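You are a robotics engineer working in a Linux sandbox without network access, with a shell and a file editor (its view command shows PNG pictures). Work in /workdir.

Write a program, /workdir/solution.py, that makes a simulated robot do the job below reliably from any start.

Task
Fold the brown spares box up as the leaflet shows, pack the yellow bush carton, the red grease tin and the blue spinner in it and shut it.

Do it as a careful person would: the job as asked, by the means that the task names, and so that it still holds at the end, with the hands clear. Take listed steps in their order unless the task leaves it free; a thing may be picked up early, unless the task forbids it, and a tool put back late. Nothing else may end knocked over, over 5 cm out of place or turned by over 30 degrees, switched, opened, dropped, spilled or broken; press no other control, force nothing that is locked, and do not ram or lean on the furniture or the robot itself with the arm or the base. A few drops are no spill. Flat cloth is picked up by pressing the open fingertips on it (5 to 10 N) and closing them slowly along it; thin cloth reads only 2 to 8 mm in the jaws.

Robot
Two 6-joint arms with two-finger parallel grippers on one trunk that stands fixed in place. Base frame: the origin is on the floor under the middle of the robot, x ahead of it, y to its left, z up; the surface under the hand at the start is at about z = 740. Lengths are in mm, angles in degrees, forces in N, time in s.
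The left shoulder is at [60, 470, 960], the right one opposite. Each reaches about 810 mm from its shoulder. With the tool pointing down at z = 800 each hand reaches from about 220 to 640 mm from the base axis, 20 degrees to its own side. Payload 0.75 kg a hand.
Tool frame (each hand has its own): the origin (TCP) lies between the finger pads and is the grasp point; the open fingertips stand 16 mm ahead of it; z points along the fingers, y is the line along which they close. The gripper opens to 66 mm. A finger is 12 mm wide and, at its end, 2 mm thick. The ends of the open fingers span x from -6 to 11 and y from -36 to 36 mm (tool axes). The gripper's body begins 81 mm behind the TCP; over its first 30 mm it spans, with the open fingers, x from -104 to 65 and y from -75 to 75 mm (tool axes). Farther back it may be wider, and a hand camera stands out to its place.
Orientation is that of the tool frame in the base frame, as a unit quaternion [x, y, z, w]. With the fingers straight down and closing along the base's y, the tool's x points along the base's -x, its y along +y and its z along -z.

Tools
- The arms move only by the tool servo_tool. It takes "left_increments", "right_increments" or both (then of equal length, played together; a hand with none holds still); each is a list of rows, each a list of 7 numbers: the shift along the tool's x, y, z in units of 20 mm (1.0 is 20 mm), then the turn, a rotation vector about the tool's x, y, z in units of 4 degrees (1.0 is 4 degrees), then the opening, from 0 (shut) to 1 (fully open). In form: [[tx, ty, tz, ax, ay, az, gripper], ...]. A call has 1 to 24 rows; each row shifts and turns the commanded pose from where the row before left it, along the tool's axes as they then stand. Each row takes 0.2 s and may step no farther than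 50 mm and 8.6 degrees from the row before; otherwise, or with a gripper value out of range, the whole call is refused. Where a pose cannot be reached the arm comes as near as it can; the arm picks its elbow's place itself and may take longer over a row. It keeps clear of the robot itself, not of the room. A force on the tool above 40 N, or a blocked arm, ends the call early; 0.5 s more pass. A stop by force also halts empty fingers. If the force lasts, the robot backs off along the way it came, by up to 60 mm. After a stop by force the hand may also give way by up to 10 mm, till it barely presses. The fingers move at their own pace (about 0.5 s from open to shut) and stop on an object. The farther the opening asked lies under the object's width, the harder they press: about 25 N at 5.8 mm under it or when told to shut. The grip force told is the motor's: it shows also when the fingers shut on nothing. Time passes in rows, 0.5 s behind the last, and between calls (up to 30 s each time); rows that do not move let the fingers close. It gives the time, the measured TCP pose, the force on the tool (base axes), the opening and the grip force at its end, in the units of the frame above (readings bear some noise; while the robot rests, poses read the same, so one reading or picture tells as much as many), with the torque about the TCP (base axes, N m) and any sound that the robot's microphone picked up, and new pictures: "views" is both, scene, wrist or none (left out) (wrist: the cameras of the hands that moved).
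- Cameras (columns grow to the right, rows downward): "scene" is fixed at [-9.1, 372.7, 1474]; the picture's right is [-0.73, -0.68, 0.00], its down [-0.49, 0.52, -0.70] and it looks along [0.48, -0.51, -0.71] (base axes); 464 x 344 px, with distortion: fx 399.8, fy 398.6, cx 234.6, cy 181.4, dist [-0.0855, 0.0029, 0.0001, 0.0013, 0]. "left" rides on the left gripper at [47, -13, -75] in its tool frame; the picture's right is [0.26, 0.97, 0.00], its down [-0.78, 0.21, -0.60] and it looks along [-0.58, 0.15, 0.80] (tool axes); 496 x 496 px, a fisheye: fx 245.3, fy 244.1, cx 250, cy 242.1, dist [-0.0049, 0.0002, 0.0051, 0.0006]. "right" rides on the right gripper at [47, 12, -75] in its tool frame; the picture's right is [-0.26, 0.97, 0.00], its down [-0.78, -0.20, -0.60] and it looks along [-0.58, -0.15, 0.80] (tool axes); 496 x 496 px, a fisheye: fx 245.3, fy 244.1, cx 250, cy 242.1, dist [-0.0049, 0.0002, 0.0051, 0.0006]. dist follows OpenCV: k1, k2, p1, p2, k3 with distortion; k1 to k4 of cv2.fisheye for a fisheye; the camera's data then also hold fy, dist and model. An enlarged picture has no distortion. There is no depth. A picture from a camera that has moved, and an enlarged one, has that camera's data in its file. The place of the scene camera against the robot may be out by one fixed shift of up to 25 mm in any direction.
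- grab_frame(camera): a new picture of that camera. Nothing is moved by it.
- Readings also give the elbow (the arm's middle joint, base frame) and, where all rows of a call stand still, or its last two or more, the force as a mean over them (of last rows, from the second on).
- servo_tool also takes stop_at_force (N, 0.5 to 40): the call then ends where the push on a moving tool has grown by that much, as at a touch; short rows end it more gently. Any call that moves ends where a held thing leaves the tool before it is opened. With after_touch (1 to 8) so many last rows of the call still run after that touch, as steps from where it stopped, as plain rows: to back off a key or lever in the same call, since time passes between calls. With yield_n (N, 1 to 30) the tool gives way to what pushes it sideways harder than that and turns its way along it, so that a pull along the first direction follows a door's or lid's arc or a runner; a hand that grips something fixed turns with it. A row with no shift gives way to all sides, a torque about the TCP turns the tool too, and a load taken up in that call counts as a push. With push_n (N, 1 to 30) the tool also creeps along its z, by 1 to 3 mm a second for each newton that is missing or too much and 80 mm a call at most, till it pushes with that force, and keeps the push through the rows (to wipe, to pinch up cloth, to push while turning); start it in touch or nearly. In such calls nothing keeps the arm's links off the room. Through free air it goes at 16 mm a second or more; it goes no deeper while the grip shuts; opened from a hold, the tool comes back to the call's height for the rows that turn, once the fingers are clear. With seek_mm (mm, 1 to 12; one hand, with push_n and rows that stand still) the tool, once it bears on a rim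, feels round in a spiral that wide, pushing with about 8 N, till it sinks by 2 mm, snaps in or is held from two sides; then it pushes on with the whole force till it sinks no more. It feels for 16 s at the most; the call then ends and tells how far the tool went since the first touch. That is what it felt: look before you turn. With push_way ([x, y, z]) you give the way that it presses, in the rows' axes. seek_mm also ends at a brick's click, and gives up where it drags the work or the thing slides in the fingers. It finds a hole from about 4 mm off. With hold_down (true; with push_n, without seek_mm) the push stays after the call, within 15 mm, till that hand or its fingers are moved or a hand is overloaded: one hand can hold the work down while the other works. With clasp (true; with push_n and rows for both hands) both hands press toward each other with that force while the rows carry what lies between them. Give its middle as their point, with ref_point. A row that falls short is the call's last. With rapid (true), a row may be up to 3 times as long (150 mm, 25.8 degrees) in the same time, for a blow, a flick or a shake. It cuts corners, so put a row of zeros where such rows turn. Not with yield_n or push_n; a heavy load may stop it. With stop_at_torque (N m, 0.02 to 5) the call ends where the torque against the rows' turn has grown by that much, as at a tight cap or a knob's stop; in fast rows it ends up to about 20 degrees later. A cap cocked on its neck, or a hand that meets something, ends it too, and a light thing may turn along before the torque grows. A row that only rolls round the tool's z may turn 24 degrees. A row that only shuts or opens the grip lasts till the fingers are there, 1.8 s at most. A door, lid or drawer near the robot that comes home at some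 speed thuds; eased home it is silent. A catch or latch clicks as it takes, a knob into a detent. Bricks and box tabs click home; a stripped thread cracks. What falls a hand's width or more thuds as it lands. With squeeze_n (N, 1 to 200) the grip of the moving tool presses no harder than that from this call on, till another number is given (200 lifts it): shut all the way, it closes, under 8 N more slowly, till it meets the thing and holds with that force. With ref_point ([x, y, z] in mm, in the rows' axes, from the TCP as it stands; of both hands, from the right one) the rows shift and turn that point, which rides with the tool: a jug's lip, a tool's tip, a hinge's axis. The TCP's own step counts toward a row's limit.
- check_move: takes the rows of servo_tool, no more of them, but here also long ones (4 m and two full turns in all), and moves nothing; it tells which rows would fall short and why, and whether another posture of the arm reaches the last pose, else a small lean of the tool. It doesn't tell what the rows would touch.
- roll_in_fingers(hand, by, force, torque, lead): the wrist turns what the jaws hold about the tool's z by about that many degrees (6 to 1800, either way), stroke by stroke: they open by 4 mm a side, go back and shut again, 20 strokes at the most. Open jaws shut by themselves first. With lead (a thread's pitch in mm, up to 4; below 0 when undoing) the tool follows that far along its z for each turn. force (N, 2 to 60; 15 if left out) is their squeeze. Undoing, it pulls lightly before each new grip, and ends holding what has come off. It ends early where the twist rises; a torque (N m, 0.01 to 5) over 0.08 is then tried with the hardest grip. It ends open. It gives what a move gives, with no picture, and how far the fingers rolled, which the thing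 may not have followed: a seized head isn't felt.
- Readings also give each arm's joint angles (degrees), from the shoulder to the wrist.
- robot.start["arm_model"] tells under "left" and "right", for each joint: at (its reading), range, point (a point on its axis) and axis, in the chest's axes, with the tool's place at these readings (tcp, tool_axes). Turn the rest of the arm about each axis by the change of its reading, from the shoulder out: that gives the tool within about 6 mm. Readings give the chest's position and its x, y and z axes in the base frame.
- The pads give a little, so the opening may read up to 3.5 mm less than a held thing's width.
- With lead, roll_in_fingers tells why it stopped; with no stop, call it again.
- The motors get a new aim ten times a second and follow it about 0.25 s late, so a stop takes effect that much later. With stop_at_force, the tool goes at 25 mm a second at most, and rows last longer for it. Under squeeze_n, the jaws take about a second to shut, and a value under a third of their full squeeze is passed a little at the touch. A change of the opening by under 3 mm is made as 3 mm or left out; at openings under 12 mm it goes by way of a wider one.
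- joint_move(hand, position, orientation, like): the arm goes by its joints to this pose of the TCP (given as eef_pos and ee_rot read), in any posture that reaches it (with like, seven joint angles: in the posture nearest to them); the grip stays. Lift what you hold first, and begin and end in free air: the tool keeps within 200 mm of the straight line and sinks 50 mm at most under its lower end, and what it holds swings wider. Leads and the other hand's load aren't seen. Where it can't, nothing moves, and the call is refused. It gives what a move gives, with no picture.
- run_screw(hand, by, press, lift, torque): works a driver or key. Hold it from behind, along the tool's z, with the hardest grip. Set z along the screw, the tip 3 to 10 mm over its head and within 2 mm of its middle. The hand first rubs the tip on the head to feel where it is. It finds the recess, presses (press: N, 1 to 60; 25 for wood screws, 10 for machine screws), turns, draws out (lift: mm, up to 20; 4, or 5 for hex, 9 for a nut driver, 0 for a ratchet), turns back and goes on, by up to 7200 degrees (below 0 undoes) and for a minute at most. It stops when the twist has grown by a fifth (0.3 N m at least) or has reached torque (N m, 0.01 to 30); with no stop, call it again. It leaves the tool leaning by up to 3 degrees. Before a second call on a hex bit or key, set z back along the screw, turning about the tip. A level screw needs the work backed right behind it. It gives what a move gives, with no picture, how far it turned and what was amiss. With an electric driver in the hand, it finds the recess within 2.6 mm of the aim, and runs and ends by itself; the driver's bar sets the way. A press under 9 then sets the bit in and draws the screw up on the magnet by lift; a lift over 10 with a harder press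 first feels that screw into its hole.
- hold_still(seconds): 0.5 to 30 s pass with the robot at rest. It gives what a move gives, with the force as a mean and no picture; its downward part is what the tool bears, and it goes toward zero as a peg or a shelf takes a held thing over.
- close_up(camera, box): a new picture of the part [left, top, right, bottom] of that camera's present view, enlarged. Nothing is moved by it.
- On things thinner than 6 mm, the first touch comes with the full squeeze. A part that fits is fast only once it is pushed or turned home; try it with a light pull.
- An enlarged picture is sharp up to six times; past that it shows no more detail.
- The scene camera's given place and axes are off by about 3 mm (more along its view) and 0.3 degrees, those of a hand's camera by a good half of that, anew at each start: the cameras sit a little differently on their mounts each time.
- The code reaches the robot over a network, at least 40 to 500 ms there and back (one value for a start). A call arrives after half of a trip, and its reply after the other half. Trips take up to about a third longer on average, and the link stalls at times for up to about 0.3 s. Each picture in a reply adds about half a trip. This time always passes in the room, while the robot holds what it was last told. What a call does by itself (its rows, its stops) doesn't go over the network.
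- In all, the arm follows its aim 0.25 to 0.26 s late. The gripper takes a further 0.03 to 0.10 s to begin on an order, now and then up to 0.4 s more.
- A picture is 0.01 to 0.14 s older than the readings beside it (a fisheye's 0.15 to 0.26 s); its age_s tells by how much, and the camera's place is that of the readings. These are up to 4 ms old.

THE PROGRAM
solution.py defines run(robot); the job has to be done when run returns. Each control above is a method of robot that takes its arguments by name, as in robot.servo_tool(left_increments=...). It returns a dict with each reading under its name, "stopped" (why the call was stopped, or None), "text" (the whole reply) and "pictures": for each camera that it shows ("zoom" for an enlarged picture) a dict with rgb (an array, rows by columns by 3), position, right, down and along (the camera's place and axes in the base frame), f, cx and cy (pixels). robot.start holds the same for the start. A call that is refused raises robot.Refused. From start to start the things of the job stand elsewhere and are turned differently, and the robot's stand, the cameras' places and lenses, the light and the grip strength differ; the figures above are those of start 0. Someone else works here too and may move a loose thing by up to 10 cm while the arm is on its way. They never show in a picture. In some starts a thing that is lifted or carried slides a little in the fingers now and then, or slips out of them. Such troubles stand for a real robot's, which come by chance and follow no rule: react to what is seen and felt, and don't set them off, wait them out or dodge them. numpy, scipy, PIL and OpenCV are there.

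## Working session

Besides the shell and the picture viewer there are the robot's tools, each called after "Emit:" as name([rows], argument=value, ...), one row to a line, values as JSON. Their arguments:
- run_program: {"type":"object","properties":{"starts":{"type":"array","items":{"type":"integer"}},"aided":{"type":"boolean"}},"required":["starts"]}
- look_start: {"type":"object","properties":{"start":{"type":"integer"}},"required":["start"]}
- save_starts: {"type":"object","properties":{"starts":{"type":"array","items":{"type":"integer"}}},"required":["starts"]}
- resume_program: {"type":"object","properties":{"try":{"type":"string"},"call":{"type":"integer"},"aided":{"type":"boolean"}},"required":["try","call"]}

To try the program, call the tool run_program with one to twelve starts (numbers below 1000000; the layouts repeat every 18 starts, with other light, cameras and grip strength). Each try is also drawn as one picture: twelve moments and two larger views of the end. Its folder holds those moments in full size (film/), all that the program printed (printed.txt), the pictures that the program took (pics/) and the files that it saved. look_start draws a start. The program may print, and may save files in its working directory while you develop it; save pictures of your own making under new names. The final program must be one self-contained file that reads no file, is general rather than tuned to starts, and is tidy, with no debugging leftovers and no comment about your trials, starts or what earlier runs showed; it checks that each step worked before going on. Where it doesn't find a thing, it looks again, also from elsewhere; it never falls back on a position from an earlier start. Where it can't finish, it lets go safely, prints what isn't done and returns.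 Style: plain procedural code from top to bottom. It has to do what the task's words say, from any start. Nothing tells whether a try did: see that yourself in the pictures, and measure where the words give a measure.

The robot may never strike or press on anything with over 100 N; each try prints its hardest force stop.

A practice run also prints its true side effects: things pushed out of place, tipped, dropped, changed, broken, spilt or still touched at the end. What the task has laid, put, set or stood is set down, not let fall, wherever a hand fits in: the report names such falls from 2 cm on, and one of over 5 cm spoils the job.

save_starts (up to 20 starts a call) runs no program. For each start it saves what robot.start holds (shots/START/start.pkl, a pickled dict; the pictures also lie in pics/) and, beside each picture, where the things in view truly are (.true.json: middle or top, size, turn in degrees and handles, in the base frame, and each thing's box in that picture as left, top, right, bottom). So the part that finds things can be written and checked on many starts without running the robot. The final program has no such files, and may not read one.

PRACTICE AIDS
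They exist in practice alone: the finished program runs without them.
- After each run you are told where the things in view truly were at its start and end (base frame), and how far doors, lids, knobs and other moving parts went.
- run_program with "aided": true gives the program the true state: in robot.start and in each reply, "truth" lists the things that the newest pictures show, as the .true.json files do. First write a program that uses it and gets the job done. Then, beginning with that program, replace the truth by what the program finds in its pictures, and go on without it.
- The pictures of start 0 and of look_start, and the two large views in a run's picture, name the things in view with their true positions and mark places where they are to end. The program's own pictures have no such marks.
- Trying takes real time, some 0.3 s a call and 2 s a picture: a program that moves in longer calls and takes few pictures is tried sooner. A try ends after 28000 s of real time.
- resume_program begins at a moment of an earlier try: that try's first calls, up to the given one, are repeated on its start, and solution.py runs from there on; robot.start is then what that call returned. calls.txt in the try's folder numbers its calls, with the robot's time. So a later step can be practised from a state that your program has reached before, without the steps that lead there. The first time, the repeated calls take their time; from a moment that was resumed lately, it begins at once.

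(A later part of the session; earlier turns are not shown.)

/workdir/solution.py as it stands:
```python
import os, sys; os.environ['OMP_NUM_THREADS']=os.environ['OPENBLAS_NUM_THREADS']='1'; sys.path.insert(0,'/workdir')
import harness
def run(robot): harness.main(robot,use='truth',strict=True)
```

View /workdir/v.png

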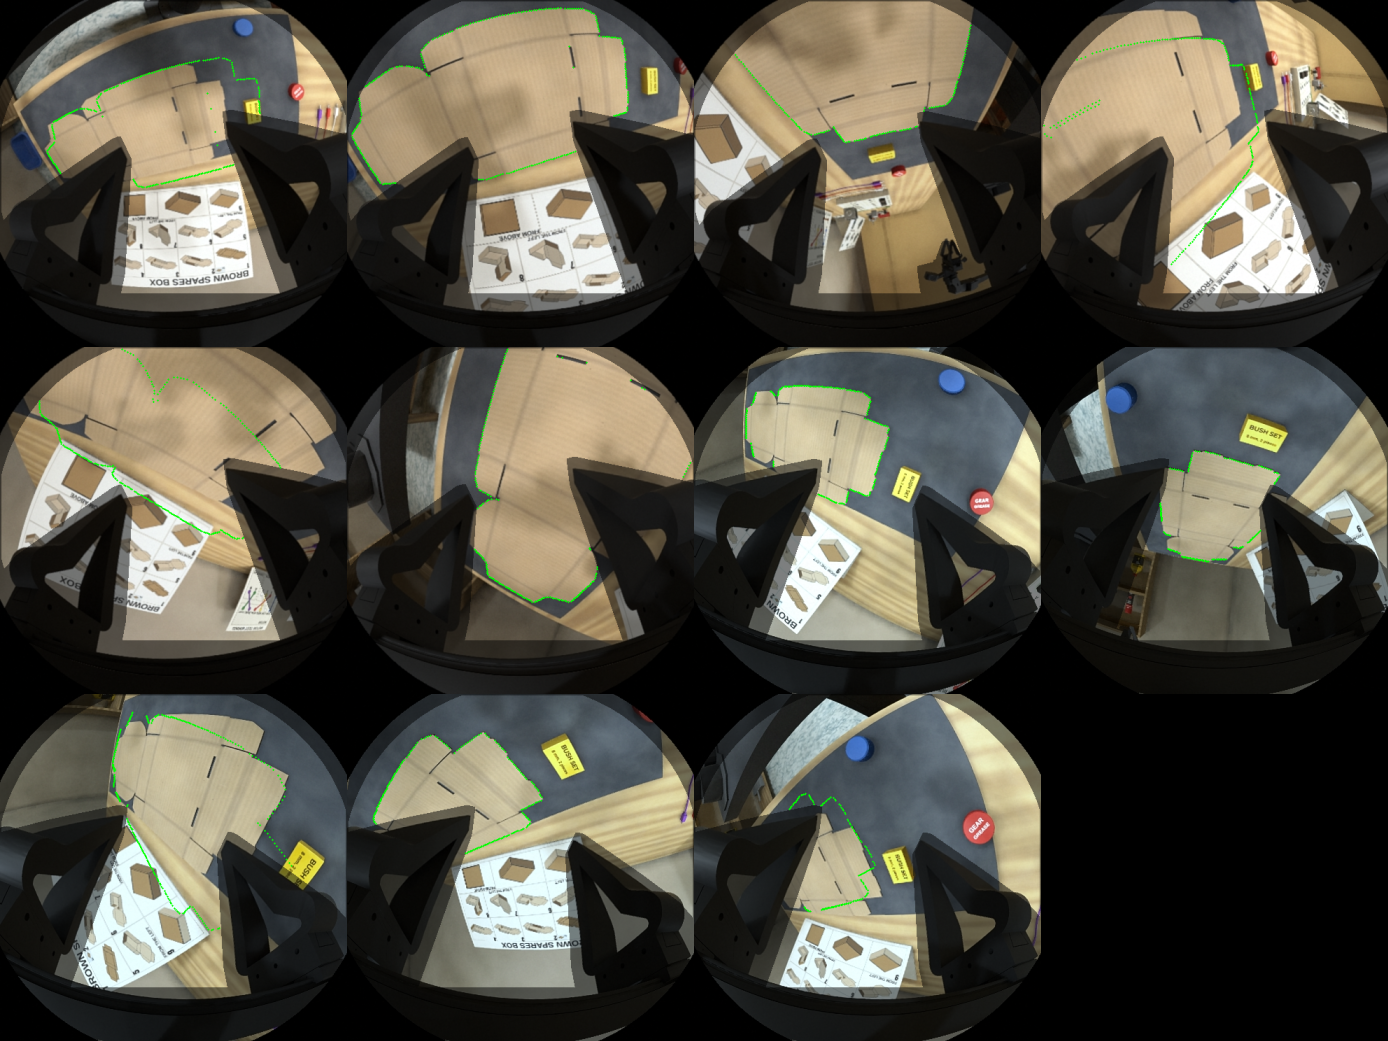

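```bash
cd /workdir; ls; wc -l src/*.py; cat build.sh setrun.sh rep.sh
```

```text
__pycache__
build.sh
dev.py
fake.py
harness.py
last.sh
m0.png
m1.png
old
pics
rect.png
rep.sh
runs
setrun.sh
shots
sol.py
solution.py
src
start0
tc.py
tile.py
tv1.py
tv2.py
v.png
  376 src/a_motion.py
  261 src/b_vision.py
  140 src/c_look.py
  291 src/d_things.py
  377 src/e_fold.py
   63 src/f_run.py
 1508 total
cat /workdir/src/[a-z]_*.py > /workdir/sol.py
sh /workdir/build.sh; printf "import os, sys; os.environ['OMP_NUM_THREADS']=os.environ['OPENBLAS_NUM_THREADS']='1'; sys.path.insert(0,'/workdir')\nimport harness\ndef run(robot): harness.main(robot,$1)\n" > /workdir/solution.py; python3 -c "import sys; sys.path.insert(0,'/workdir'); import sol"
# rep.sh run [pattern] [lines]
for d in /workdir/runs/$1_*; do echo "--- ${d##*/}"; grep -E "${2:-^(## (TROUBLE|EXC|PRINT)|== end|   )}" $d/log.txt | sed -E 's/ +/ /g' | uniq | cut -c1-${4:-200} | tail -${3:-12}; done
```

```bash
cd /workdir; cat src/a_motion.py
```

```text
"""Folds the brown spares box from its flat blank, packs the carton, the tin and the spinner, and shuts it.

Lengths are in mm, angles in degrees, forces in N. A pose is a pair (position, axes). The box frame has its
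origin in the middle of the box's floor, x toward the far side, y toward the front wall and z up. Hands are
steered by the point between their fingertips, and in the box frame unless another frame is given.
"""
import re

import cv2
import numpy as np
from scipy.optimize import least_squares
from scipy.spatial.transform import Rotation

X, Y, Z = np.eye(3)
ROOM = (np.zeros(3), np.eye(3))
HANDS = ('left', 'right')
TABLE_TOP = 740.0
BOARD_TOP = 748.0

LINK = {}
ARM = {}
BOX = {}


class Trouble(Exception):
    """A step did not go as it should."""


def need(condition, complaint):
    if not condition:
        raise Trouble(complaint)


# ---------------------------------------------------------------- geometry

def sin(angle):
    return np.sin(np.radians(angle))


def cos(angle):
    return np.cos(np.radians(angle))


def vec(*parts):
    return np.array(parts, float)


def length(vector):
    return np.linalg.norm(vector)


def unit(vector):
    return vector / length(vector)


def rotation(vector):
    return cv2.Rodrigues(np.radians(vector))[0]


def rot(axis, angle):
    return rotation(unit(axis) * angle)


def angle_about(axis, start, end):
    return np.degrees(np.arctan2(np.cross(start, end) @ axis, start @ end))


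def heading(axes):
    return np.degrees(np.arctan2(axes[1, 0], axes[0, 0]))


def down(lean=0, spin=0):
    """Tool axes with the fingers down, spun about the upright and then leaned about x."""
    return rot(X, lean) @ rot(Z, spin) @ np.diag([-1.0, 1.0, -1.0])


def compose(frame, pose):
    return frame[0] + frame[1] @ pose[0], frame[1] @ pose[1]


def within(frame, pose):
    return frame[1].T @ (pose[0] - frame[0]), frame[1].T @ pose[1]


def flat_pose(x, y, yaw, z=0.0):
    return vec(x, y, z), rot(Z, yaw)


def difference(pose, other):
    """The shift and the rotation vector that lead from other to pose."""
    return np.r_[pose[0] - other[0], Rotation.from_matrix(pose[1] @ other[1].T).as_rotvec(degrees=True)]


def shifted(pose, change):
    return pose[0] + change[:3], rotation(change[3:]) @ pose[1]


# ---------------------------------------------------------------- the arms

SHOULDER = {'left': vec(60, 470, 960), 'right': vec(60, -470, 960)}
UPPER_ARM, FOREARM, WRIST = 306.0, 300.0, 200.0
TIP = vec(3.5, 0, 16)
OPEN = 66.0
STIFFNESS = vec(75, 280, 215, 78, 37, 10.4)
# What is learnt of each arm from its pictures, with the spread to expect: the zeros of the six joints,
# the place of the shoulder, and the shift and turn of the camera on its mount.
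ERROR_SPREAD = np.repeat([2.0, 1.5, 1.5, 0.2], [6, 3, 3, 3])


def upper_joints(hand, wrist):
    """The elbow's place and axis and the forearm's direction for a place of the wrist."""
    reach = wrist - SHOULDER[hand]
    axis = unit(np.cross(Z, reach))
    span = min(length(reach), UPPER_ARM + FOREARM - 1)
    rise = np.degrees(np.arccos((UPPER_ARM ** 2 + span ** 2 - FOREARM ** 2) / (2 * UPPER_ARM * span)))
    elbow = SHOULDER[hand] + UPPER_ARM * rot(axis, -rise) @ unit(reach)
    return elbow, axis, unit(wrist - elbow)


def joint_axes(hand, pose):
    """A point on each joint's axis, and the axes, for a pose of the TCP."""
    fingers = pose[1][:, 2]
    wrist = pose[0] - WRIST * fingers
    elbow, axis, forearm = upper_joints(hand, wrist)
    return (np.array([SHOULDER[hand], SHOULDER[hand], elbow, wrist, wrist, wrist]),
            np.array([Z, axis, axis, forearm, unit(np.cross(forearm, fingers)), fingers]))


def tcp_of(pose):
    return pose[0] - pose[1] @ TIP, pose[1]


def posture(hand, pose):
    """The wrist's distance from the shoulder and its three angles, for a pose of the tip."""
    points, (_, _, elbow_axis, forearm, pitch_axis, fingers) = joint_axes(hand, tcp_of(pose))
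    return vec(length(points[3] - points[0]), angle_about(forearm, elbow_axis, pitch_axis),
               angle_about(pitch_axis, forearm, fingers), angle_about(fingers, pitch_axis, pose[1][:, 1]))


def strain(hand, pose):
    """How far a pose of the tip lies outside the arm's easy range; 0 inside it."""
    span, twist, pitch, roll = posture(hand, pose)
    return np.maximum([245 - span, span - 565, abs(twist) - 160, pitch - 118, 15 - pitch, abs(roll) - 165], 0).sum()


def jacobian(position, points, axes):
    return np.vstack([np.radians(np.cross(axes, position - points)).T, axes.T])


def in_joints(matrix, change):
    weights = vec(1, 1, 1, 4, 4, 4)
    matrix = matrix * weights[:, None]
    return np.linalg.solve(matrix.T @ matrix + 0.05 * np.eye(6), matrix.T @ (change * weights))


def weight_on_joints(position, points, axes):
    """The torque of the arm's own weight about each joint, in rough units."""
    middles = np.array([points[0] + points[2], points[2] + points[3], points[3] + position]) / 2
    masses = vec(1, 1, 1.2)
    return vec(*[masses[first:] @ (np.cross(middles[first:] - point, Z) @ axis) / 1000
                 for first, point, axis in zip((0, 0, 1, 2, 2, 2), points, axes)])


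def play_and_sag(position, points, axes):
    """How far each joint trails its command from friction, and how far it sags under the arm's weight."""
    _, shoulder, elbow = weight_on_joints(position, points, axes)[:3]
    return (vec(0.12, 0.16 + 0.67 * abs(shoulder), 0.2 + 0.52 * abs(elbow), 0.18, 0.22, 0.19),
            vec(0, 1.08 * shoulder - 0.13, 0.58 * elbow, 0, 0, 0))


def lead_for_load(pose, points, axes, load):
    """How far each joint's command must lead for the tip to exert this force and torque (N mm)."""
    tip = pose[0] + pose[1] @ TIP
    return np.degrees((np.cross(axes, tip - points) @ load[:3] + axes @ load[3:]) / 1000 / STIFFNESS)


def true_pose(read, points, axes, errors):
    position, frame = read
    for point, axis, angle in zip(points[::-1], axes[::-1], errors[5::-1]):
        turn = rotation(axis * angle)
        position, frame = point + turn @ (position - point), turn @ frame
    return position + errors[6:9], frame


def as_true(hand, read):
    return true_pose(read, *joint_axes(hand, read), ARM[hand]['errors'])


def as_read(hand, pose):
    read = pose
    for _ in range(3):
        found = as_true(hand, read)
        read = read[0] + pose[0] - found[0], pose[1] @ found[1].T @ read[1]
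    return read


# ---------------------------------------------------------------- moving

def call(control, **arguments):
    reply = getattr(LINK['robot'], control)(**arguments)
    if 'left_eef_pos' in reply:
        LINK['reply'] = reply
    LINK['clicks'] += reply['text'].count('click')
    return reply


def reading(hand):
    reply = LINK['reply']
    return vec(*reply[hand + '_eef_pos']), Rotation.from_quat(reply[hand + '_ee_rot']).as_matrix()


def gap(hand):
    return LINK['reply'][hand + '_finger_gap']


def tip(hand, frame=None):
    return within(frame or BOX['frame'], compose(as_true(hand, reading(hand)), (TIP, np.eye(3))))


def wait(seconds):
    call('hold_still', seconds=seconds)


def play(commands, **options):
    """Sends commands (position, axes, opening), one a row. Gives why and where it was stopped, or None."""
    for first in range(0, len(next(iter(commands.values()))), 24):
        rows = {hand + '_increments': [] for hand in commands}
        for hand, path in commands.items():
            arm = ARM[hand]
            for position, axes, arm['opening'] in path[first:first + 24]:
                change = difference((position, axes), arm['command'])
                change /= max(1, length(change[:3]) / 49, length(change[3:]) / 8.5)
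                local = change.reshape(2, 3) @ arm['command'][1] / [[20], [4]]
                rows[hand + '_increments'].append([*local.ravel().tolist(), float(np.clip(arm['opening'] / OPEN, 0, 1))])
                arm['command'] = shifted(arm['command'], change)
        reply = call('servo_tool', **rows, **options)
        if reply['stopped']:
            for hand in HANDS:
                pose = reading(hand)
                joints = joint_axes(hand, pose)
                ARM[hand]['command'] = shifted(pose, 0.9 * jacobian(pose[0], *joints) @ play_and_sag(pose[0], *joints)[1])
            row = re.search(r'stopped in row (\d+)', reply['text'])
            return reply['text'], first + (int(row[1]) - 1 if row else 0)
        need('out of reach' not in reply['text'], 'a pose was out of reach')
    return None


def commands_for(hand, path):
    """The commands that make the soft, sticking joints carry the tip along a path of (position, axes, opening, load)."""
    arm = ARM[hand]
    last = reading(hand)
    joints = joint_axes(hand, last)
    slack, sag = play_and_sag(last[0], *joints)
    lead = in_joints(jacobian(last[0], *joints), difference(arm['command'], last))
    lead = np.clip(lead - lead_for_load(last, *joints, arm['load']) - sag, -slack - 0.7, slack + 0.7)
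    commands = []
    for position, axes, opening, load in path:
        pose = as_read(hand, tcp_of((position, axes)))
        joints = joint_axes(hand, pose)
        matrix = jacobian(pose[0], *joints)
        motion = in_joints(matrix, difference(pose, last))
        slack, sag = play_and_sag(pose[0], *joints)
        slack *= np.interp(-load[2], [6, 12], [1, 0])
        lead = np.where(motion > 0, np.maximum(lead, np.minimum(lead + 8 * motion, slack)),
                        np.minimum(lead, np.maximum(lead + 8 * motion, -slack)))
        lead += (np.clip(lead, -slack, slack) - lead) * (np.minimum(abs(motion), 1) if load[2] > -6 else 1)
        commands.append((*shifted(pose, matrix @ (lead + sag + lead_for_load(pose, *joints, load))), opening))
        last = pose
    arm['load'] = path[-1][3]
    return commands


def filled_in(waypoint, last, frame):
    """A waypoint in the base frame, with what it leaves out taken from the last one."""
    position, axes, opening, load = (*waypoint, None, None, None, None)[:4]
    return (last[0] if position is None else frame[0] + frame[1] @ position,
            last[1] if axes is None else frame[1] @ axes,
            last[2] if opening is None else opening,
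            last[3] if load is None else (np.r_[load, 0, 0, 0][:6].reshape(2, 3) @ frame[1].T).ravel())


def present(hand):
    return (*tip(hand, ROOM), ARM[hand]['opening'], ARM[hand]['load'])


def move(waypoints, frame=None, step=30, turn=6.5, rest=1, **options):
    """Leads each hand's tip through its waypoints (position, axes, opening, load to exert)."""
    last = {hand: present(hand) for hand in waypoints}
    paths = {hand: [] for hand in waypoints}
    for stage in zip(*waypoints.values()):
        goals = {hand: filled_in(point, last[hand], frame or BOX['frame']) for hand, point in zip(waypoints, stage)}
        changes = {hand: difference(goals[hand], last[hand]) for hand in goals}
        count = int(np.ceil(max(max(length(c[:3]) / step, length(c[3:]) / turn, 1) for c in changes.values())))
        for hand, (_, _, opening, load) in last.items():
            paths[hand] += [(*shifted(last[hand], changes[hand] * share), opening + (goals[hand][2] - opening) * share,
                             load + (goals[hand][3] - load) * share) for share in np.arange(1, count + 1) / count]
        last = goals
    for _ in range(6):
        commands = {hand: commands_for(hand, path) for hand, path in paths.items()}
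        stop = play({hand: rows + rows[-1:] * rest for hand, rows in commands.items()}, **options)
        if stop is None:
            return
        need('left the tool' in stop[0], 'a hand met something in its way')
        need(not any(ARM[hand]['carries'] for hand in paths), 'a thing slipped out of the fingers')
        paths = {hand: path[min(stop[1], len(path) - 1):] for hand, path in paths.items()}
        for hand in HANDS:
            if hand not in paths and ARM[hand]['load'].any():
                paths[hand] = [present(hand)] * len(next(iter(paths.values())))
    raise Trouble('a move was stopped again and again')


def along(hand, waypoints, **options):
    move({hand: waypoints}, **options)


def to(hand, position=None, axes=None, opening=None, load=None, **options):
    move({hand: [(position, axes, opening, load)]}, **options)


def settle(hand, position, axes, tolerance=0.8, repeats=3, frame=None, step=30):
    """Goes to a pose, and again while the tip rests off it."""
    for _ in range(repeats + 1):
        to(hand, position, axes, frame=frame, step=step)
        error = difference(tip(hand, frame), (position, axes))
        if length(error[:3]) < tolerance and length(error[3:]) < tolerance / 2:
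            return


def travel(hand, position, axes, opening=None, frame=None):
    """Takes the tip straight through free air while the three wrist joints turn evenly."""
    start, goal = tip(hand, ROOM), compose(frame or BOX['frame'], (position, axes))
    first, last = posture(hand, start)[1:], posture(hand, goal)[1:]
    count = int(max(length(goal[0] - start[0]) / 38, length(difference(goal, start)[3:]) / 6.5, abs(last - first).max() / 7)) + 1
    path, axes = [], start[1]
    for share in np.arange(1, count) / count:
        position = start[0] + (goal[0] - start[0]) * share
        twist, pitch, roll = first + (last - first) * share
        for _ in range(6):
            _, elbow_axis, forearm = upper_joints(hand, position - axes @ (TIP + WRIST * Z))
            pitch_axis = rot(forearm, twist) @ elbow_axis
            fingers = rot(pitch_axis, pitch) @ forearm
            closing = rot(fingers, roll) @ pitch_axis
            wanted = np.column_stack([np.cross(closing, fingers), closing, fingers])
            axes = rotation(0.6 * difference((position, wanted), (position, axes))[3:]) @ axes
        path.append((position, axes, opening))
    along(hand, path + [(*goal, opening)], frame=ROOM, step=45, turn=8)


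def grip(hand, opening, squeeze=200, rows=4):
    """Moves only the fingers."""
    if play({hand: [(*ARM[hand]['command'], opening)] * rows}, squeeze_n=squeeze):
        move({each: [()] for each in HANDS if each == hand or ARM[each]['load'].any()})


def force_at(offset, force):
    return np.r_[force, np.cross(offset, force)]


def press(hand, spot, axes, force=26):
    """Sets the shut fingers on a spot from above and keeps it pressed down."""
    spot = spot + 5 * abs(axes[2, 0]) * Z
    travel(hand, vec(*spot[:2], max(spot[2] + 40, 85)), axes, 0)
    to(hand, spot + 25 * Z, axes)
    settle(hand, spot + 6 * Z, axes, 1.5, step=10)
    to(hand, spot, axes, load=-5 * Z, step=3)
    to(hand, load=-force * Z, rest=2)
    need(abs(tip(hand)[0][2] - spot[2]) < 6, 'the fingers did not come down on the box')


def lift_off(hand):
    """Takes the fingers off what they press on."""
    to(hand, load=0 * Z)
    position, axes = tip(hand)
    to(hand, position - 25 * axes[:, 2] + 55 * Z)
```

```bash
cd /workdir; cat src/b_vision.py
```

```text
# ---------------------------------------------------------------- the blank

HALF = 1.5
FLOOR = BOARD_TOP + HALF
SIDE_OUTLINE = [(81.5, -83.5), (132.3, -83.5), (132.3, 83.5), (81.5, 83.5)]
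EAR_OUTLINE = [(85, 83.5), (130.8, 83.5), (130.8, 123), (120.8, 143), (85, 143)]
WING_OUTLINE = [(77.5, -294.5), (120, -278), (120, -192), (112, -175), (103, -161), (95, -151.5), (86, -146), (77.5, -144.5)]
SLOT_OUTLINE = [(26.5, 77.5), (26.5, 82.3), (63, 82.3), (63, 77.5)]


def mirrored(outline, x=-1, y=1):
    return [(x * u, y * v) for u, v in outline][::x * y]


def symmetric(half):
    return half + mirrored(half)


# name: (parent, a point on the crease, the crease's axis, outline), all as they lie in the flat blank
PANELS = {
    'floor': (None, None, None, symmetric([(81.5, -86.5), (81.5, 86.5)])),
    'near side': ('floor', -81.5 * X, Y, mirrored(SIDE_OUTLINE)),
    'far side': ('floor', 81.5 * X, -Y, SIDE_OUTLINE),
    'near front ear': ('near side', 83.5 * Y, X, mirrored(EAR_OUTLINE)),
    'far front ear': ('far side', 83.5 * Y, X, EAR_OUTLINE),
    'near back ear': ('near side', -83.5 * Y, -X, mirrored(EAR_OUTLINE, -1, -1)),
    'far back ear': ('far side', -83.5 * Y, -X, mirrored(EAR_OUTLINE, 1, -1)),
    'front wall': ('floor', 86.5 * Y, X, symmetric([(81.5, 86.5), (83, 93), (83, 137.8)])),
    'wall top': ('front wall', 137.8 * Y, X, symmetric([(79, 137.8), (79, 144.6)])),
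    'inner wall': ('wall top', 144.6 * Y, X,
                   symmetric([(79, 144.6), (76, 193.8), (62, 193.8), (60, 196.8), (30, 196.8), (28, 193.8)])),
    'back wall': ('floor', -86.5 * Y, -X, symmetric([(81.5, -138), (81.5, -86.5)])),
    'lid': ('back wall', -138 * Y, -X, symmetric([(77.5, -301), (77.5, -138)])),
    'near wing': ('lid', -77.5 * X, Y, mirrored(WING_OUTLINE)),
    'far wing': ('lid', 77.5 * X, -Y, WING_OUTLINE),
    'tuck flap': ('lid', -301 * Y, -X, symmetric([(61, -343), (72, -301)])),
}
SIDE = {-1: 'near', 1: 'far'}


def rim_points():
    """Points round every panel: their panel, place and direction, whether they are corners, and each panel's loops."""
    panels, places, directions, corners, loops = [], [], [], [], []
    for index, (name, (_, _, _, outline)) in enumerate(PANELS.items()):
        loops.append([])
        for loop in [outline] + [SLOT_OUTLINE, mirrored(SLOT_OUTLINE)] * (name == 'floor'):
            first = len(places)
            for start, end in zip(loop, loop[1:] + loop[:1]):
                start, end = vec(*start, 0), vec(*end, 0)
                for share in np.linspace(0, 1, int(length(end - start) / 4) + 1, endpoint=False):
                    panels.append(index)
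                    places.append(start + (end - start) * share)
                    directions.append(unit(end - start))
                    corners.append(share == 0)
            loops[-1].append(slice(first, len(places)))
    return np.array(panels), np.array(places), np.array(directions), np.array(corners), loops


RIM_PANEL, RIM, RIM_DIRECTION, RIM_CORNER, RIM_LOOPS = rim_points()


def panel_frames(angles):
    """For each panel, the motion that takes it from the flat blank to where these crease angles put it."""
    frames = {'floor': ROOM}
    for name, (parent, point, axis, _) in list(PANELS.items())[1:]:
        turn = rotation(axis * float(angles[name]))
        frames[name] = compose(frames[parent], (point - turn @ point, turn))
    return frames


def folded(points, panels, angles):
    origins, axes = map(np.array, zip(*panel_frames(angles).values()))
    return origins[panels] + np.einsum('nij,nj->ni', axes[panels], points)


def angles_with(changes):
    return {**BOX['angles'], **changes}


# ---------------------------------------------------------------- pictures

def project(view, eye, points):
    """Pixels of points, for a pose of the hand given in the same frame as they are."""
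    position, axes = compose(eye, view['mount'])
    local = (points - position) @ axes
    radius = np.hypot(local[..., 0], local[..., 1]) + 1e-9
    angle = np.arctan2(radius, local[..., 2])
    square = np.minimum(angle, 1.3) ** 2
    scale = angle * np.polyval([*view['dist'][::-1], 1], square) / radius
    return local[..., :2] * scale[..., None] * [view['f'], view['fy']] + [view['cx'], view['cy']]


def sample(image, pixels):
    pixels = np.atleast_3d(pixels.T).T.astype(np.float32) if pixels.ndim == 2 else pixels.astype(np.float32)
    return cv2.remap(image, pixels[..., 0], pixels[..., 1], cv2.INTER_LINEAR).squeeze()


def block(xs, ys, zs):
    return np.array(np.meshgrid(*[np.linspace(*span, 4) for span in (xs, ys, zs)])).reshape(3, -1).T


def arm_parts(hand, whole):
    """Convex pieces that hold the fingers, or the whole hand and forearm, as points in the base frame."""
    position, axes = as_true(hand, reading(hand))
    half = gap(hand) / 2
    parts = [np.array([(x, side * (half + y), 16 - back) for back, low, high, thick in
                       ((-1, -5, 12, 3), (40, -21, 18, 20), (62, -31, 23, 27), (90, -31, 27, 30))
                       for x in np.linspace(low, high, 4) for y in (back * 0.06 - 1, thick)]) for side in (-1, 1)]
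    if whole:
        parts += [block((-40, 40), (-82, 82), (-135, -60)), block((-118, 75), (-42, 42), (-160, -62)),
                  block((-50, 50), (-50, 50), (-245, -125))]
    parts = [position + part @ axes.T for part in parts]
    if whole:
        points, _ = joint_axes(hand, (position, axes))
        parts += [np.concatenate([point + block(*[(-45, 45)] * 3) for point in pair])
                  for pair in zip(np.linspace(points[3], points[2], 4), np.linspace(points[3], points[2], 4)[1:])]
    return parts


def eye_pose(read, joints, errors):
    """The pose of the hand that agrees with what its camera sees."""
    return compose(true_pose(read, *joints, errors), (errors[9:12], rotation(errors[12:15])))


def picture(hand):
    """A picture of the hand's camera, with the hand's pose and the pixels that no arm covers."""
    wait(0.5)
    shot = call('grab_frame', camera=hand)['pictures'][hand]
    read = reading(hand)
    view = {key: shot[key] for key in ('f', 'fy', 'cx', 'cy', 'dist', 'rgb')}
    view.update(hand=hand, read=read, eye=eye_pose(read, joint_axes(hand, read), ARM[hand]['errors']),
                mount=within(read, (vec(*shot['position']), np.column_stack([shot[key] for key in ('right', 'down', 'along')]))))
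    rows, columns = view['rgb'].shape[:2]
    clear = np.zeros((rows, columns), np.uint8)
    cv2.circle(clear, (int(view['cx']), int(view['cy'])), 258, 1, -1)
    clear[int(rows * 0.85):] = 0
    for each in HANDS:
        for part in arm_parts(each, each != hand):
            pixels = project(view, view['eye'], part)
            pixels = pixels[np.linalg.norm(pixels - [view['cx'], view['cy']], axis=1) < 1.9 * view['f']]
            if len(pixels) > 2:
                cv2.fillConvexPoly(clear, cv2.convexHull(pixels.astype(np.int32)), 0)
    view['clear'] = cv2.erode(clear, np.ones((5, 5), np.uint8), borderValue=0).astype(np.float32)
    return view


def from_above(view, eye, image, middle, half_size, scale):
    """An image laid out on the level plane through middle, and the place of its first pixel."""
    corner = middle - vec(*half_size, 0)
    ys, xs = np.mgrid[:int(2 * half_size[1] / scale), :int(2 * half_size[0] / scale)] * scale
    return sample(image, project(view, eye, corner + np.dstack([xs, ys, 0 * xs]))), corner


def cardness(view):
    """About 1 where the picture has the colour of card, -1 where it has not, 0 where an arm hides it."""
    rgb = cv2.GaussianBlur(view['rgb'].astype(np.float32), (0, 0), 1)
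    warmth = (rgb[..., 0] - rgb[..., 2]) / (rgb[..., 0] + rgb[..., 2] + 20)
    middle, span = ARM[view['hand']].get('warmth', (0.11, 0.1))
    return np.float32(np.clip((warmth - middle) / span, -1, 1) * view['clear'])


# ---------------------------------------------------------------- seeing the box

def silhouette(to_pixels, angles, shape):
    mask = np.zeros(shape, np.uint8)
    for layer in (-HALF, 0, HALF):
        pixels = np.round(to_pixels(folded(RIM + layer * Z, RIM_PANEL, angles)) * 16).astype(np.int32)
        for loops in RIM_LOOPS:
            cv2.fillPoly(mask, [pixels[loop] for loop in loops], 1, shift=4)
    return mask.astype(np.float32)


def outline(view, eye, angles):
    """The rim points that bound the box in a picture: their panels, places in the blank, pixels and outward normals."""
    middle = folded(RIM, RIM_PANEL, angles)
    direction = folded(RIM + RIM_DIRECTION, RIM_PANEL, angles) - middle
    normal = folded(RIM + Z, RIM_PANEL, angles) - middle
    aside = np.cross(direction, middle - compose(eye, view['mount'])[0])
    aside *= (np.sign((aside * np.cross(direction, normal)).sum(1)) / np.linalg.norm(aside, axis=1))[:, None]
    layer = HALF * np.sign((aside * normal).sum(1))[:, None]
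    edge = middle + layer * normal
    pixels = project(view, eye, edge)
    outward = (project(view, eye, edge + direction) - pixels)[:, ::-1] * [1, -1]
    stretch = np.linalg.norm(outward, axis=1)
    outward *= (np.sign(((project(view, eye, edge + aside) - pixels) * outward).sum(1)) / stretch)[:, None]
    mask = silhouette(lambda points: project(view, eye, points), angles, view['clear'].shape)
    keep = ~RIM_CORNER & (stretch > 0.25) & (sample(view['clear'], pixels) > 0.99)
    for distance in (2, 3.5):
        keep &= sample(mask, pixels + distance * outward) < 0.5
    return RIM_PANEL[keep], (RIM + layer * Z)[keep], pixels[keep], outward[keep]


def edge_offsets(view, image, pixels, outward, reach):
    """How far along each normal the picture falls from light to dark, and whether it does so clearly."""
    steps = np.arange(-reach - 1.5, reach + 1.6, 0.5)
    lines = pixels[:, None] + outward[:, None] * steps[:, None]
    profile, clear = sample(image, lines), sample(view['clear'], lines)
    fall = (profile[:, :-4] - profile[:, 4:]) * (clear[:, :-4] * clear[:, 4:] > 0.99)
    steps = steps[2:-2]
    best = np.argmax((fall * np.exp(-0.5 * (steps / reach) ** 2))[:, 1:-1], axis=1) + 1
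    rows = np.arange(len(pixels))
    before, peak, after = (fall[rows, best + shift] for shift in (-1, 0, 1))
    offsets = steps[best] + 0.5 * np.clip(0.5 * (after - before) / np.maximum(2 * peak - before - after, 1e-3), -1, 1)
    return offsets, peak > 5 + 0.07 * profile[rows, best]


def fit_box(view, eye, angles, box_spread, hand_spread, angle_spread, reaches):
    """Moves the box, the hand and some creases, each within its spread, till the outline lies on the picture's edges.

    Gives the box's shift, the hand's pose in the shifted box frame, the angles, and the counts of
    outline points that are in view and that found their edge.
    """
    image = cv2.GaussianBlur(view['rgb'][..., 0].astype(np.float32), (0, 0), 0.7)
    spread = np.r_[np.repeat(box_spread, [2, 1]), np.repeat(hand_spread, 3), 0.3, list(angle_spread.values())]
    change = np.zeros(len(spread))

    def state(values):
        return (within(flat_pose(*values[:3]), shifted(eye, values[3:9])),
                {**angles, **{name: angles[name] + value for name, value in zip(angle_spread, values[10:])}})

    def misses(values):
        pose, bent = state(values)
        return ((project(view, pose, folded(points, panels, bent)) - edges) * outward).sum(1) + values[9]

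    for reach in reaches:
        panels, points, pixels, outward = outline(view, *state(change))
        if len(points) < 20:
            return change[:3], *state(change), 0, 0
        offsets, found = edge_offsets(view, image, pixels, outward, reach)
        edges = pixels + outward * offsets[:, None]
        miss = misses(change)
        slopes = np.stack([(misses(change + 0.01 * step) - miss) / 0.01 for step in np.eye(len(change))], axis=1)
        step = np.zeros(len(change))
        for _ in range(5):
            weights = 0.3 * found / (1 + ((miss + slopes @ step) / max(reach / 4, 0.8)) ** 2) ** 2
            step = -np.linalg.solve((slopes.T * weights) @ slopes + np.diag(spread ** -2.0),
                                    (slopes.T * weights) @ miss + change / spread ** 2)
        change += step
    return change[:3], *state(change), len(points), int((found & (abs(misses(change)) < 1.2)).sum())


def search_box(view, frame, angles, distance, turn):
    """The box frame, within that distance and turn of the given one, whose silhouette best covers card colour."""
    scale, half_size = 2.5, vec(260, 420)
    eye = within(frame, view['eye'])
    camera = compose(eye, view['mount'])[0]
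    colour, corner = from_above(view, eye, cardness(view), -HALF * Z, half_size + distance, scale)
    shape = (2 * half_size[::-1] / scale).astype(int)
    best = (-np.inf,)
    for yaw in np.arange(-turn, turn + 1, 2.5):
        def to_pixels(points):
            rays = points @ rot(Z, yaw).T - camera
            return ((camera + rays * (camera[2] + HALF) / np.maximum(-rays[:, 2:], 40))[:, :2] + half_size) / scale
        inside = silhouette(to_pixels, angles, shape)
        ring = cv2.dilate(inside, np.ones((13, 13), np.uint8)) - inside
        rim = inside - cv2.erode(inside, np.ones((13, 13), np.uint8))
        _, score, _, place = cv2.minMaxLoc(cv2.matchTemplate(colour, rim + 0.05 * inside - ring, cv2.TM_CCORR))
        best = max(best, (score, *(corner[:2] + half_size + scale * vec(*place)), yaw))
    return compose(frame, flat_pose(*best[1:]))
```

```bash
cd /workdir; cat src/c_look.py
```

```text
LOOK_POSE = {'left': (vec(-10, 70, 150), down(-25)), 'right': (vec(-10, -50, 150), down(25)),
             'lid': (vec(-10, -250, 300), down(20))}
REST_POSE = {'left': (vec(320, 330, 1000), down()), 'right': (vec(330, -380, 1050), down())}


def rest(hand):
    travel(hand, *REST_POSE[hand], frame=ROOM)


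def in_reach(hand, position, axes):
    """The nearest place toward the hand's resting place at which this pose of the box frame is easy to take."""
    goal = within(BOX['frame'], REST_POSE[hand])[0]
    for share in np.arange(0, 1, 0.04):
        place = position + (goal - position) * [share, share, 0]
        if strain(hand, compose(BOX['frame'], (place, axes))) == 0:
            break
    return place, axes


def measure(view, expected):
    return True


def look(hand, expected=None):
    """Measures where the box is and how its creases stand; expected holds the angles of those just moved."""
    position, axes = LOOK_POSE['lid' if hand == 'right' and BOX['lid is up'] else hand]
    for offset in ((0, 0, 0), (25, 0, 50), (-25, 0, 100)):
        travel(hand, *in_reach(hand, position + offset, axes), OPEN)
        if measure(picture(hand), expected or {}):
            return
    raise Trouble('the box could not be made out')


def angle(name):
    return BOX['angles'][name]


# ---------------------------------------------------------------- learning the arms' errors from the flat blank

FIRST_SIGHTS = {
    'right': [((-20, -50, 170), down(10)), ((0, 0, 120), down(30, 90)), ((0, -20, 110), down(50)),
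              ((-40, 0, 130), rot(Y, -30) @ down(0, 45)), ((-30, -50, 110), rot(Y, 25) @ down(0, -60))],
    'left': [((-20, 130, 200), down(-25)), ((0, 130, 140), down(-20, -90)), ((0, 130, 130), down(-50)),
             ((-30, 150, 150), rot(Y, -25) @ down(-15, -45)), ((-20, 150, 150), rot(Y, 20) @ down(-20, -45))]}
SECOND_SIGHTS = {
    'right': [LOOK_POSE['lid'], ((-20, -260, 110), down(45)), ((-70, -20, 100), down(8, -90)),
              ((0, -120, 120), rot(Y, 25) @ down(0, -45)), ((-50, -100, 120), rot(Y, -30) @ down(0, 45)),
              ((50, -40, 110), down(22, 90)), ((0, -40, 90), down(45)), LOOK_POSE['right']],
    'left': [((0, 50, 90), down(-45)), ((30, 20, 110), down(-22, 90)), ((0, 130, 120), rot(Y, 20) @ down(0, 30)),
             ((0, 90, 100), down()), ((-50, 60, 110), down(-10, -90)),
             ((-30, 100, 120), rot(Y, -30) @ down(0, -45)), LOOK_POSE['left']]}
OVERVIEWS = [vec(400, -170, 1040), vec(450, -280, 1040), vec(360, -60, 1040)]
TOUCH_GIVE = 0.0
SIGHTS, TOUCHES, PLACES = [], [], []


def sight_blank(view, distance, turn):
    """The hand's pose against the flat blank by this picture, and the blank's rough place; None if it is not made out."""
    frame = search_box(view, BOX['frame'], BOX['angles'], distance, turn)
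    _, eye, _, count, found = fit_box(view, within(frame, view['eye']), BOX['angles'], (0.01, 0.01), (30, 6), {},
                                      (24, 18, 12, 8, 6, 4, 3, 2, 2))
    if found < max(0.6 * count, 60):
        return None
    inside = silhouette(lambda points: project(view, eye, points), BOX['angles'], view['clear'].shape)
    ring = cv2.dilate(inside, np.ones((15, 15), np.uint8)) - cv2.dilate(inside, np.ones((5, 5), np.uint8))
    card, board = (np.median(view['rgb'][part * view['clear'] > 0], axis=0) for part in (inside, ring))
    warm, cold = ((colour[0] - colour[2]) / (colour[0] + colour[2] + 20) for colour in (card, board))
    ARM[view['hand']].update(warmth=((warm + cold) / 2, (warm - cold) / 3), white=board / board.mean())
    return eye, frame


def find_blank():
    for position in OVERVIEWS:
        travel('right', position, down(), OPEN, ROOM)
        seen = sight_blank(picture('right'), 250, 40)
        if seen:
            BOX['frame'] = seen[1]
            return
    raise Trouble('the flat blank was not found')


def solve_errors():
    """Fits the errors of both arms and the blank's places to all sights and touches. Gives each sight's misfit."""
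    def unpack(values):
        return dict(zip(HANDS, values[:2 * len(ERROR_SPREAD)].reshape(2, -1))), values[2 * len(ERROR_SPREAD):].reshape(-1, 3)

    def misfits(values):
        errors, places = unpack(values)
        return np.concatenate(
            [difference(eye_pose(read, joints, errors[hand]), compose(flat_pose(*places[place], FLOOR), eye)) * [1, 1, 1, 3, 3, 3] / 0.6
             for hand, read, joints, eye, place in SIGHTS] +
            [[(compose(true_pose(read, *joints, errors[hand]), (TIP, np.eye(3)))[0][2] - FLOOR - HALF + TOUCH_GIVE) / 0.3]
             for hand, read, joints in TOUCHES] + [errors[hand] / ERROR_SPREAD for hand in HANDS])

    fit = least_squares(misfits, np.concatenate([ARM[hand]['errors'] for hand in HANDS] + PLACES), loss='soft_l1', f_scale=2)
    errors, PLACES[:] = unpack(fit.x)
    for hand in HANDS:
        ARM[hand]['errors'] = errors[hand]
    BOX['frame'] = flat_pose(*PLACES[-1], FLOOR)
    return np.sqrt((fit.fun[:6 * len(SIGHTS)].reshape(-1, 6) ** 2).mean(1))


def calibrate(sights):
    """Shows the blank to both hands from several sides and fits the arms' errors to what they see."""
    earlier = len(SIGHTS)
    PLACES.append(vec(*BOX['frame'][0][:2], heading(BOX['frame'][1])))
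    try:
        for hand, poses in sights.items():
            for position, axes in poses:
                travel(hand, *in_reach(hand, vec(*position), axes), OPEN)
                view = picture(hand)
                seen = sight_blank(view, 70, 15)
                if seen:
                    SIGHTS.append((hand, view['read'], joint_axes(hand, view['read']), seen[0], len(PLACES) - 1))
            rest(hand)
            need(sum(sight[0] == hand for sight in SIGHTS[earlier:]) >= 3, 'a hand did not make out the blank')
        need(np.sort(solve_errors()[earlier:])[-2] < 5, 'the sights of the blank do not agree')
    except Trouble:
        del SIGHTS[earlier:], PLACES[-1]
        raise


def feel_height(hand, spots):
    """Presses on the flat blank, to learn how low the fingertips truly are."""
    spot = min((vec(*spot, HALF) for spot in spots), key=lambda spot: strain(hand, compose(BOX['frame'], (spot, down()))))
    press(hand, spot, down(), 14)
    TOUCHES.append((hand, reading(hand), joint_axes(hand, reading(hand))))
    lift_off(hand)
    rest(hand)
    solve_errors()


def get_bearings():
    rest('left')
    find_blank()
    calibrate(FIRST_SIGHTS)
    feel_height('right', [(0, -30), (0, -200), (0, 50)])
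    BOX['goal'] = complex(min(390, BOX['frame'][0][0] + 20), 0)
```

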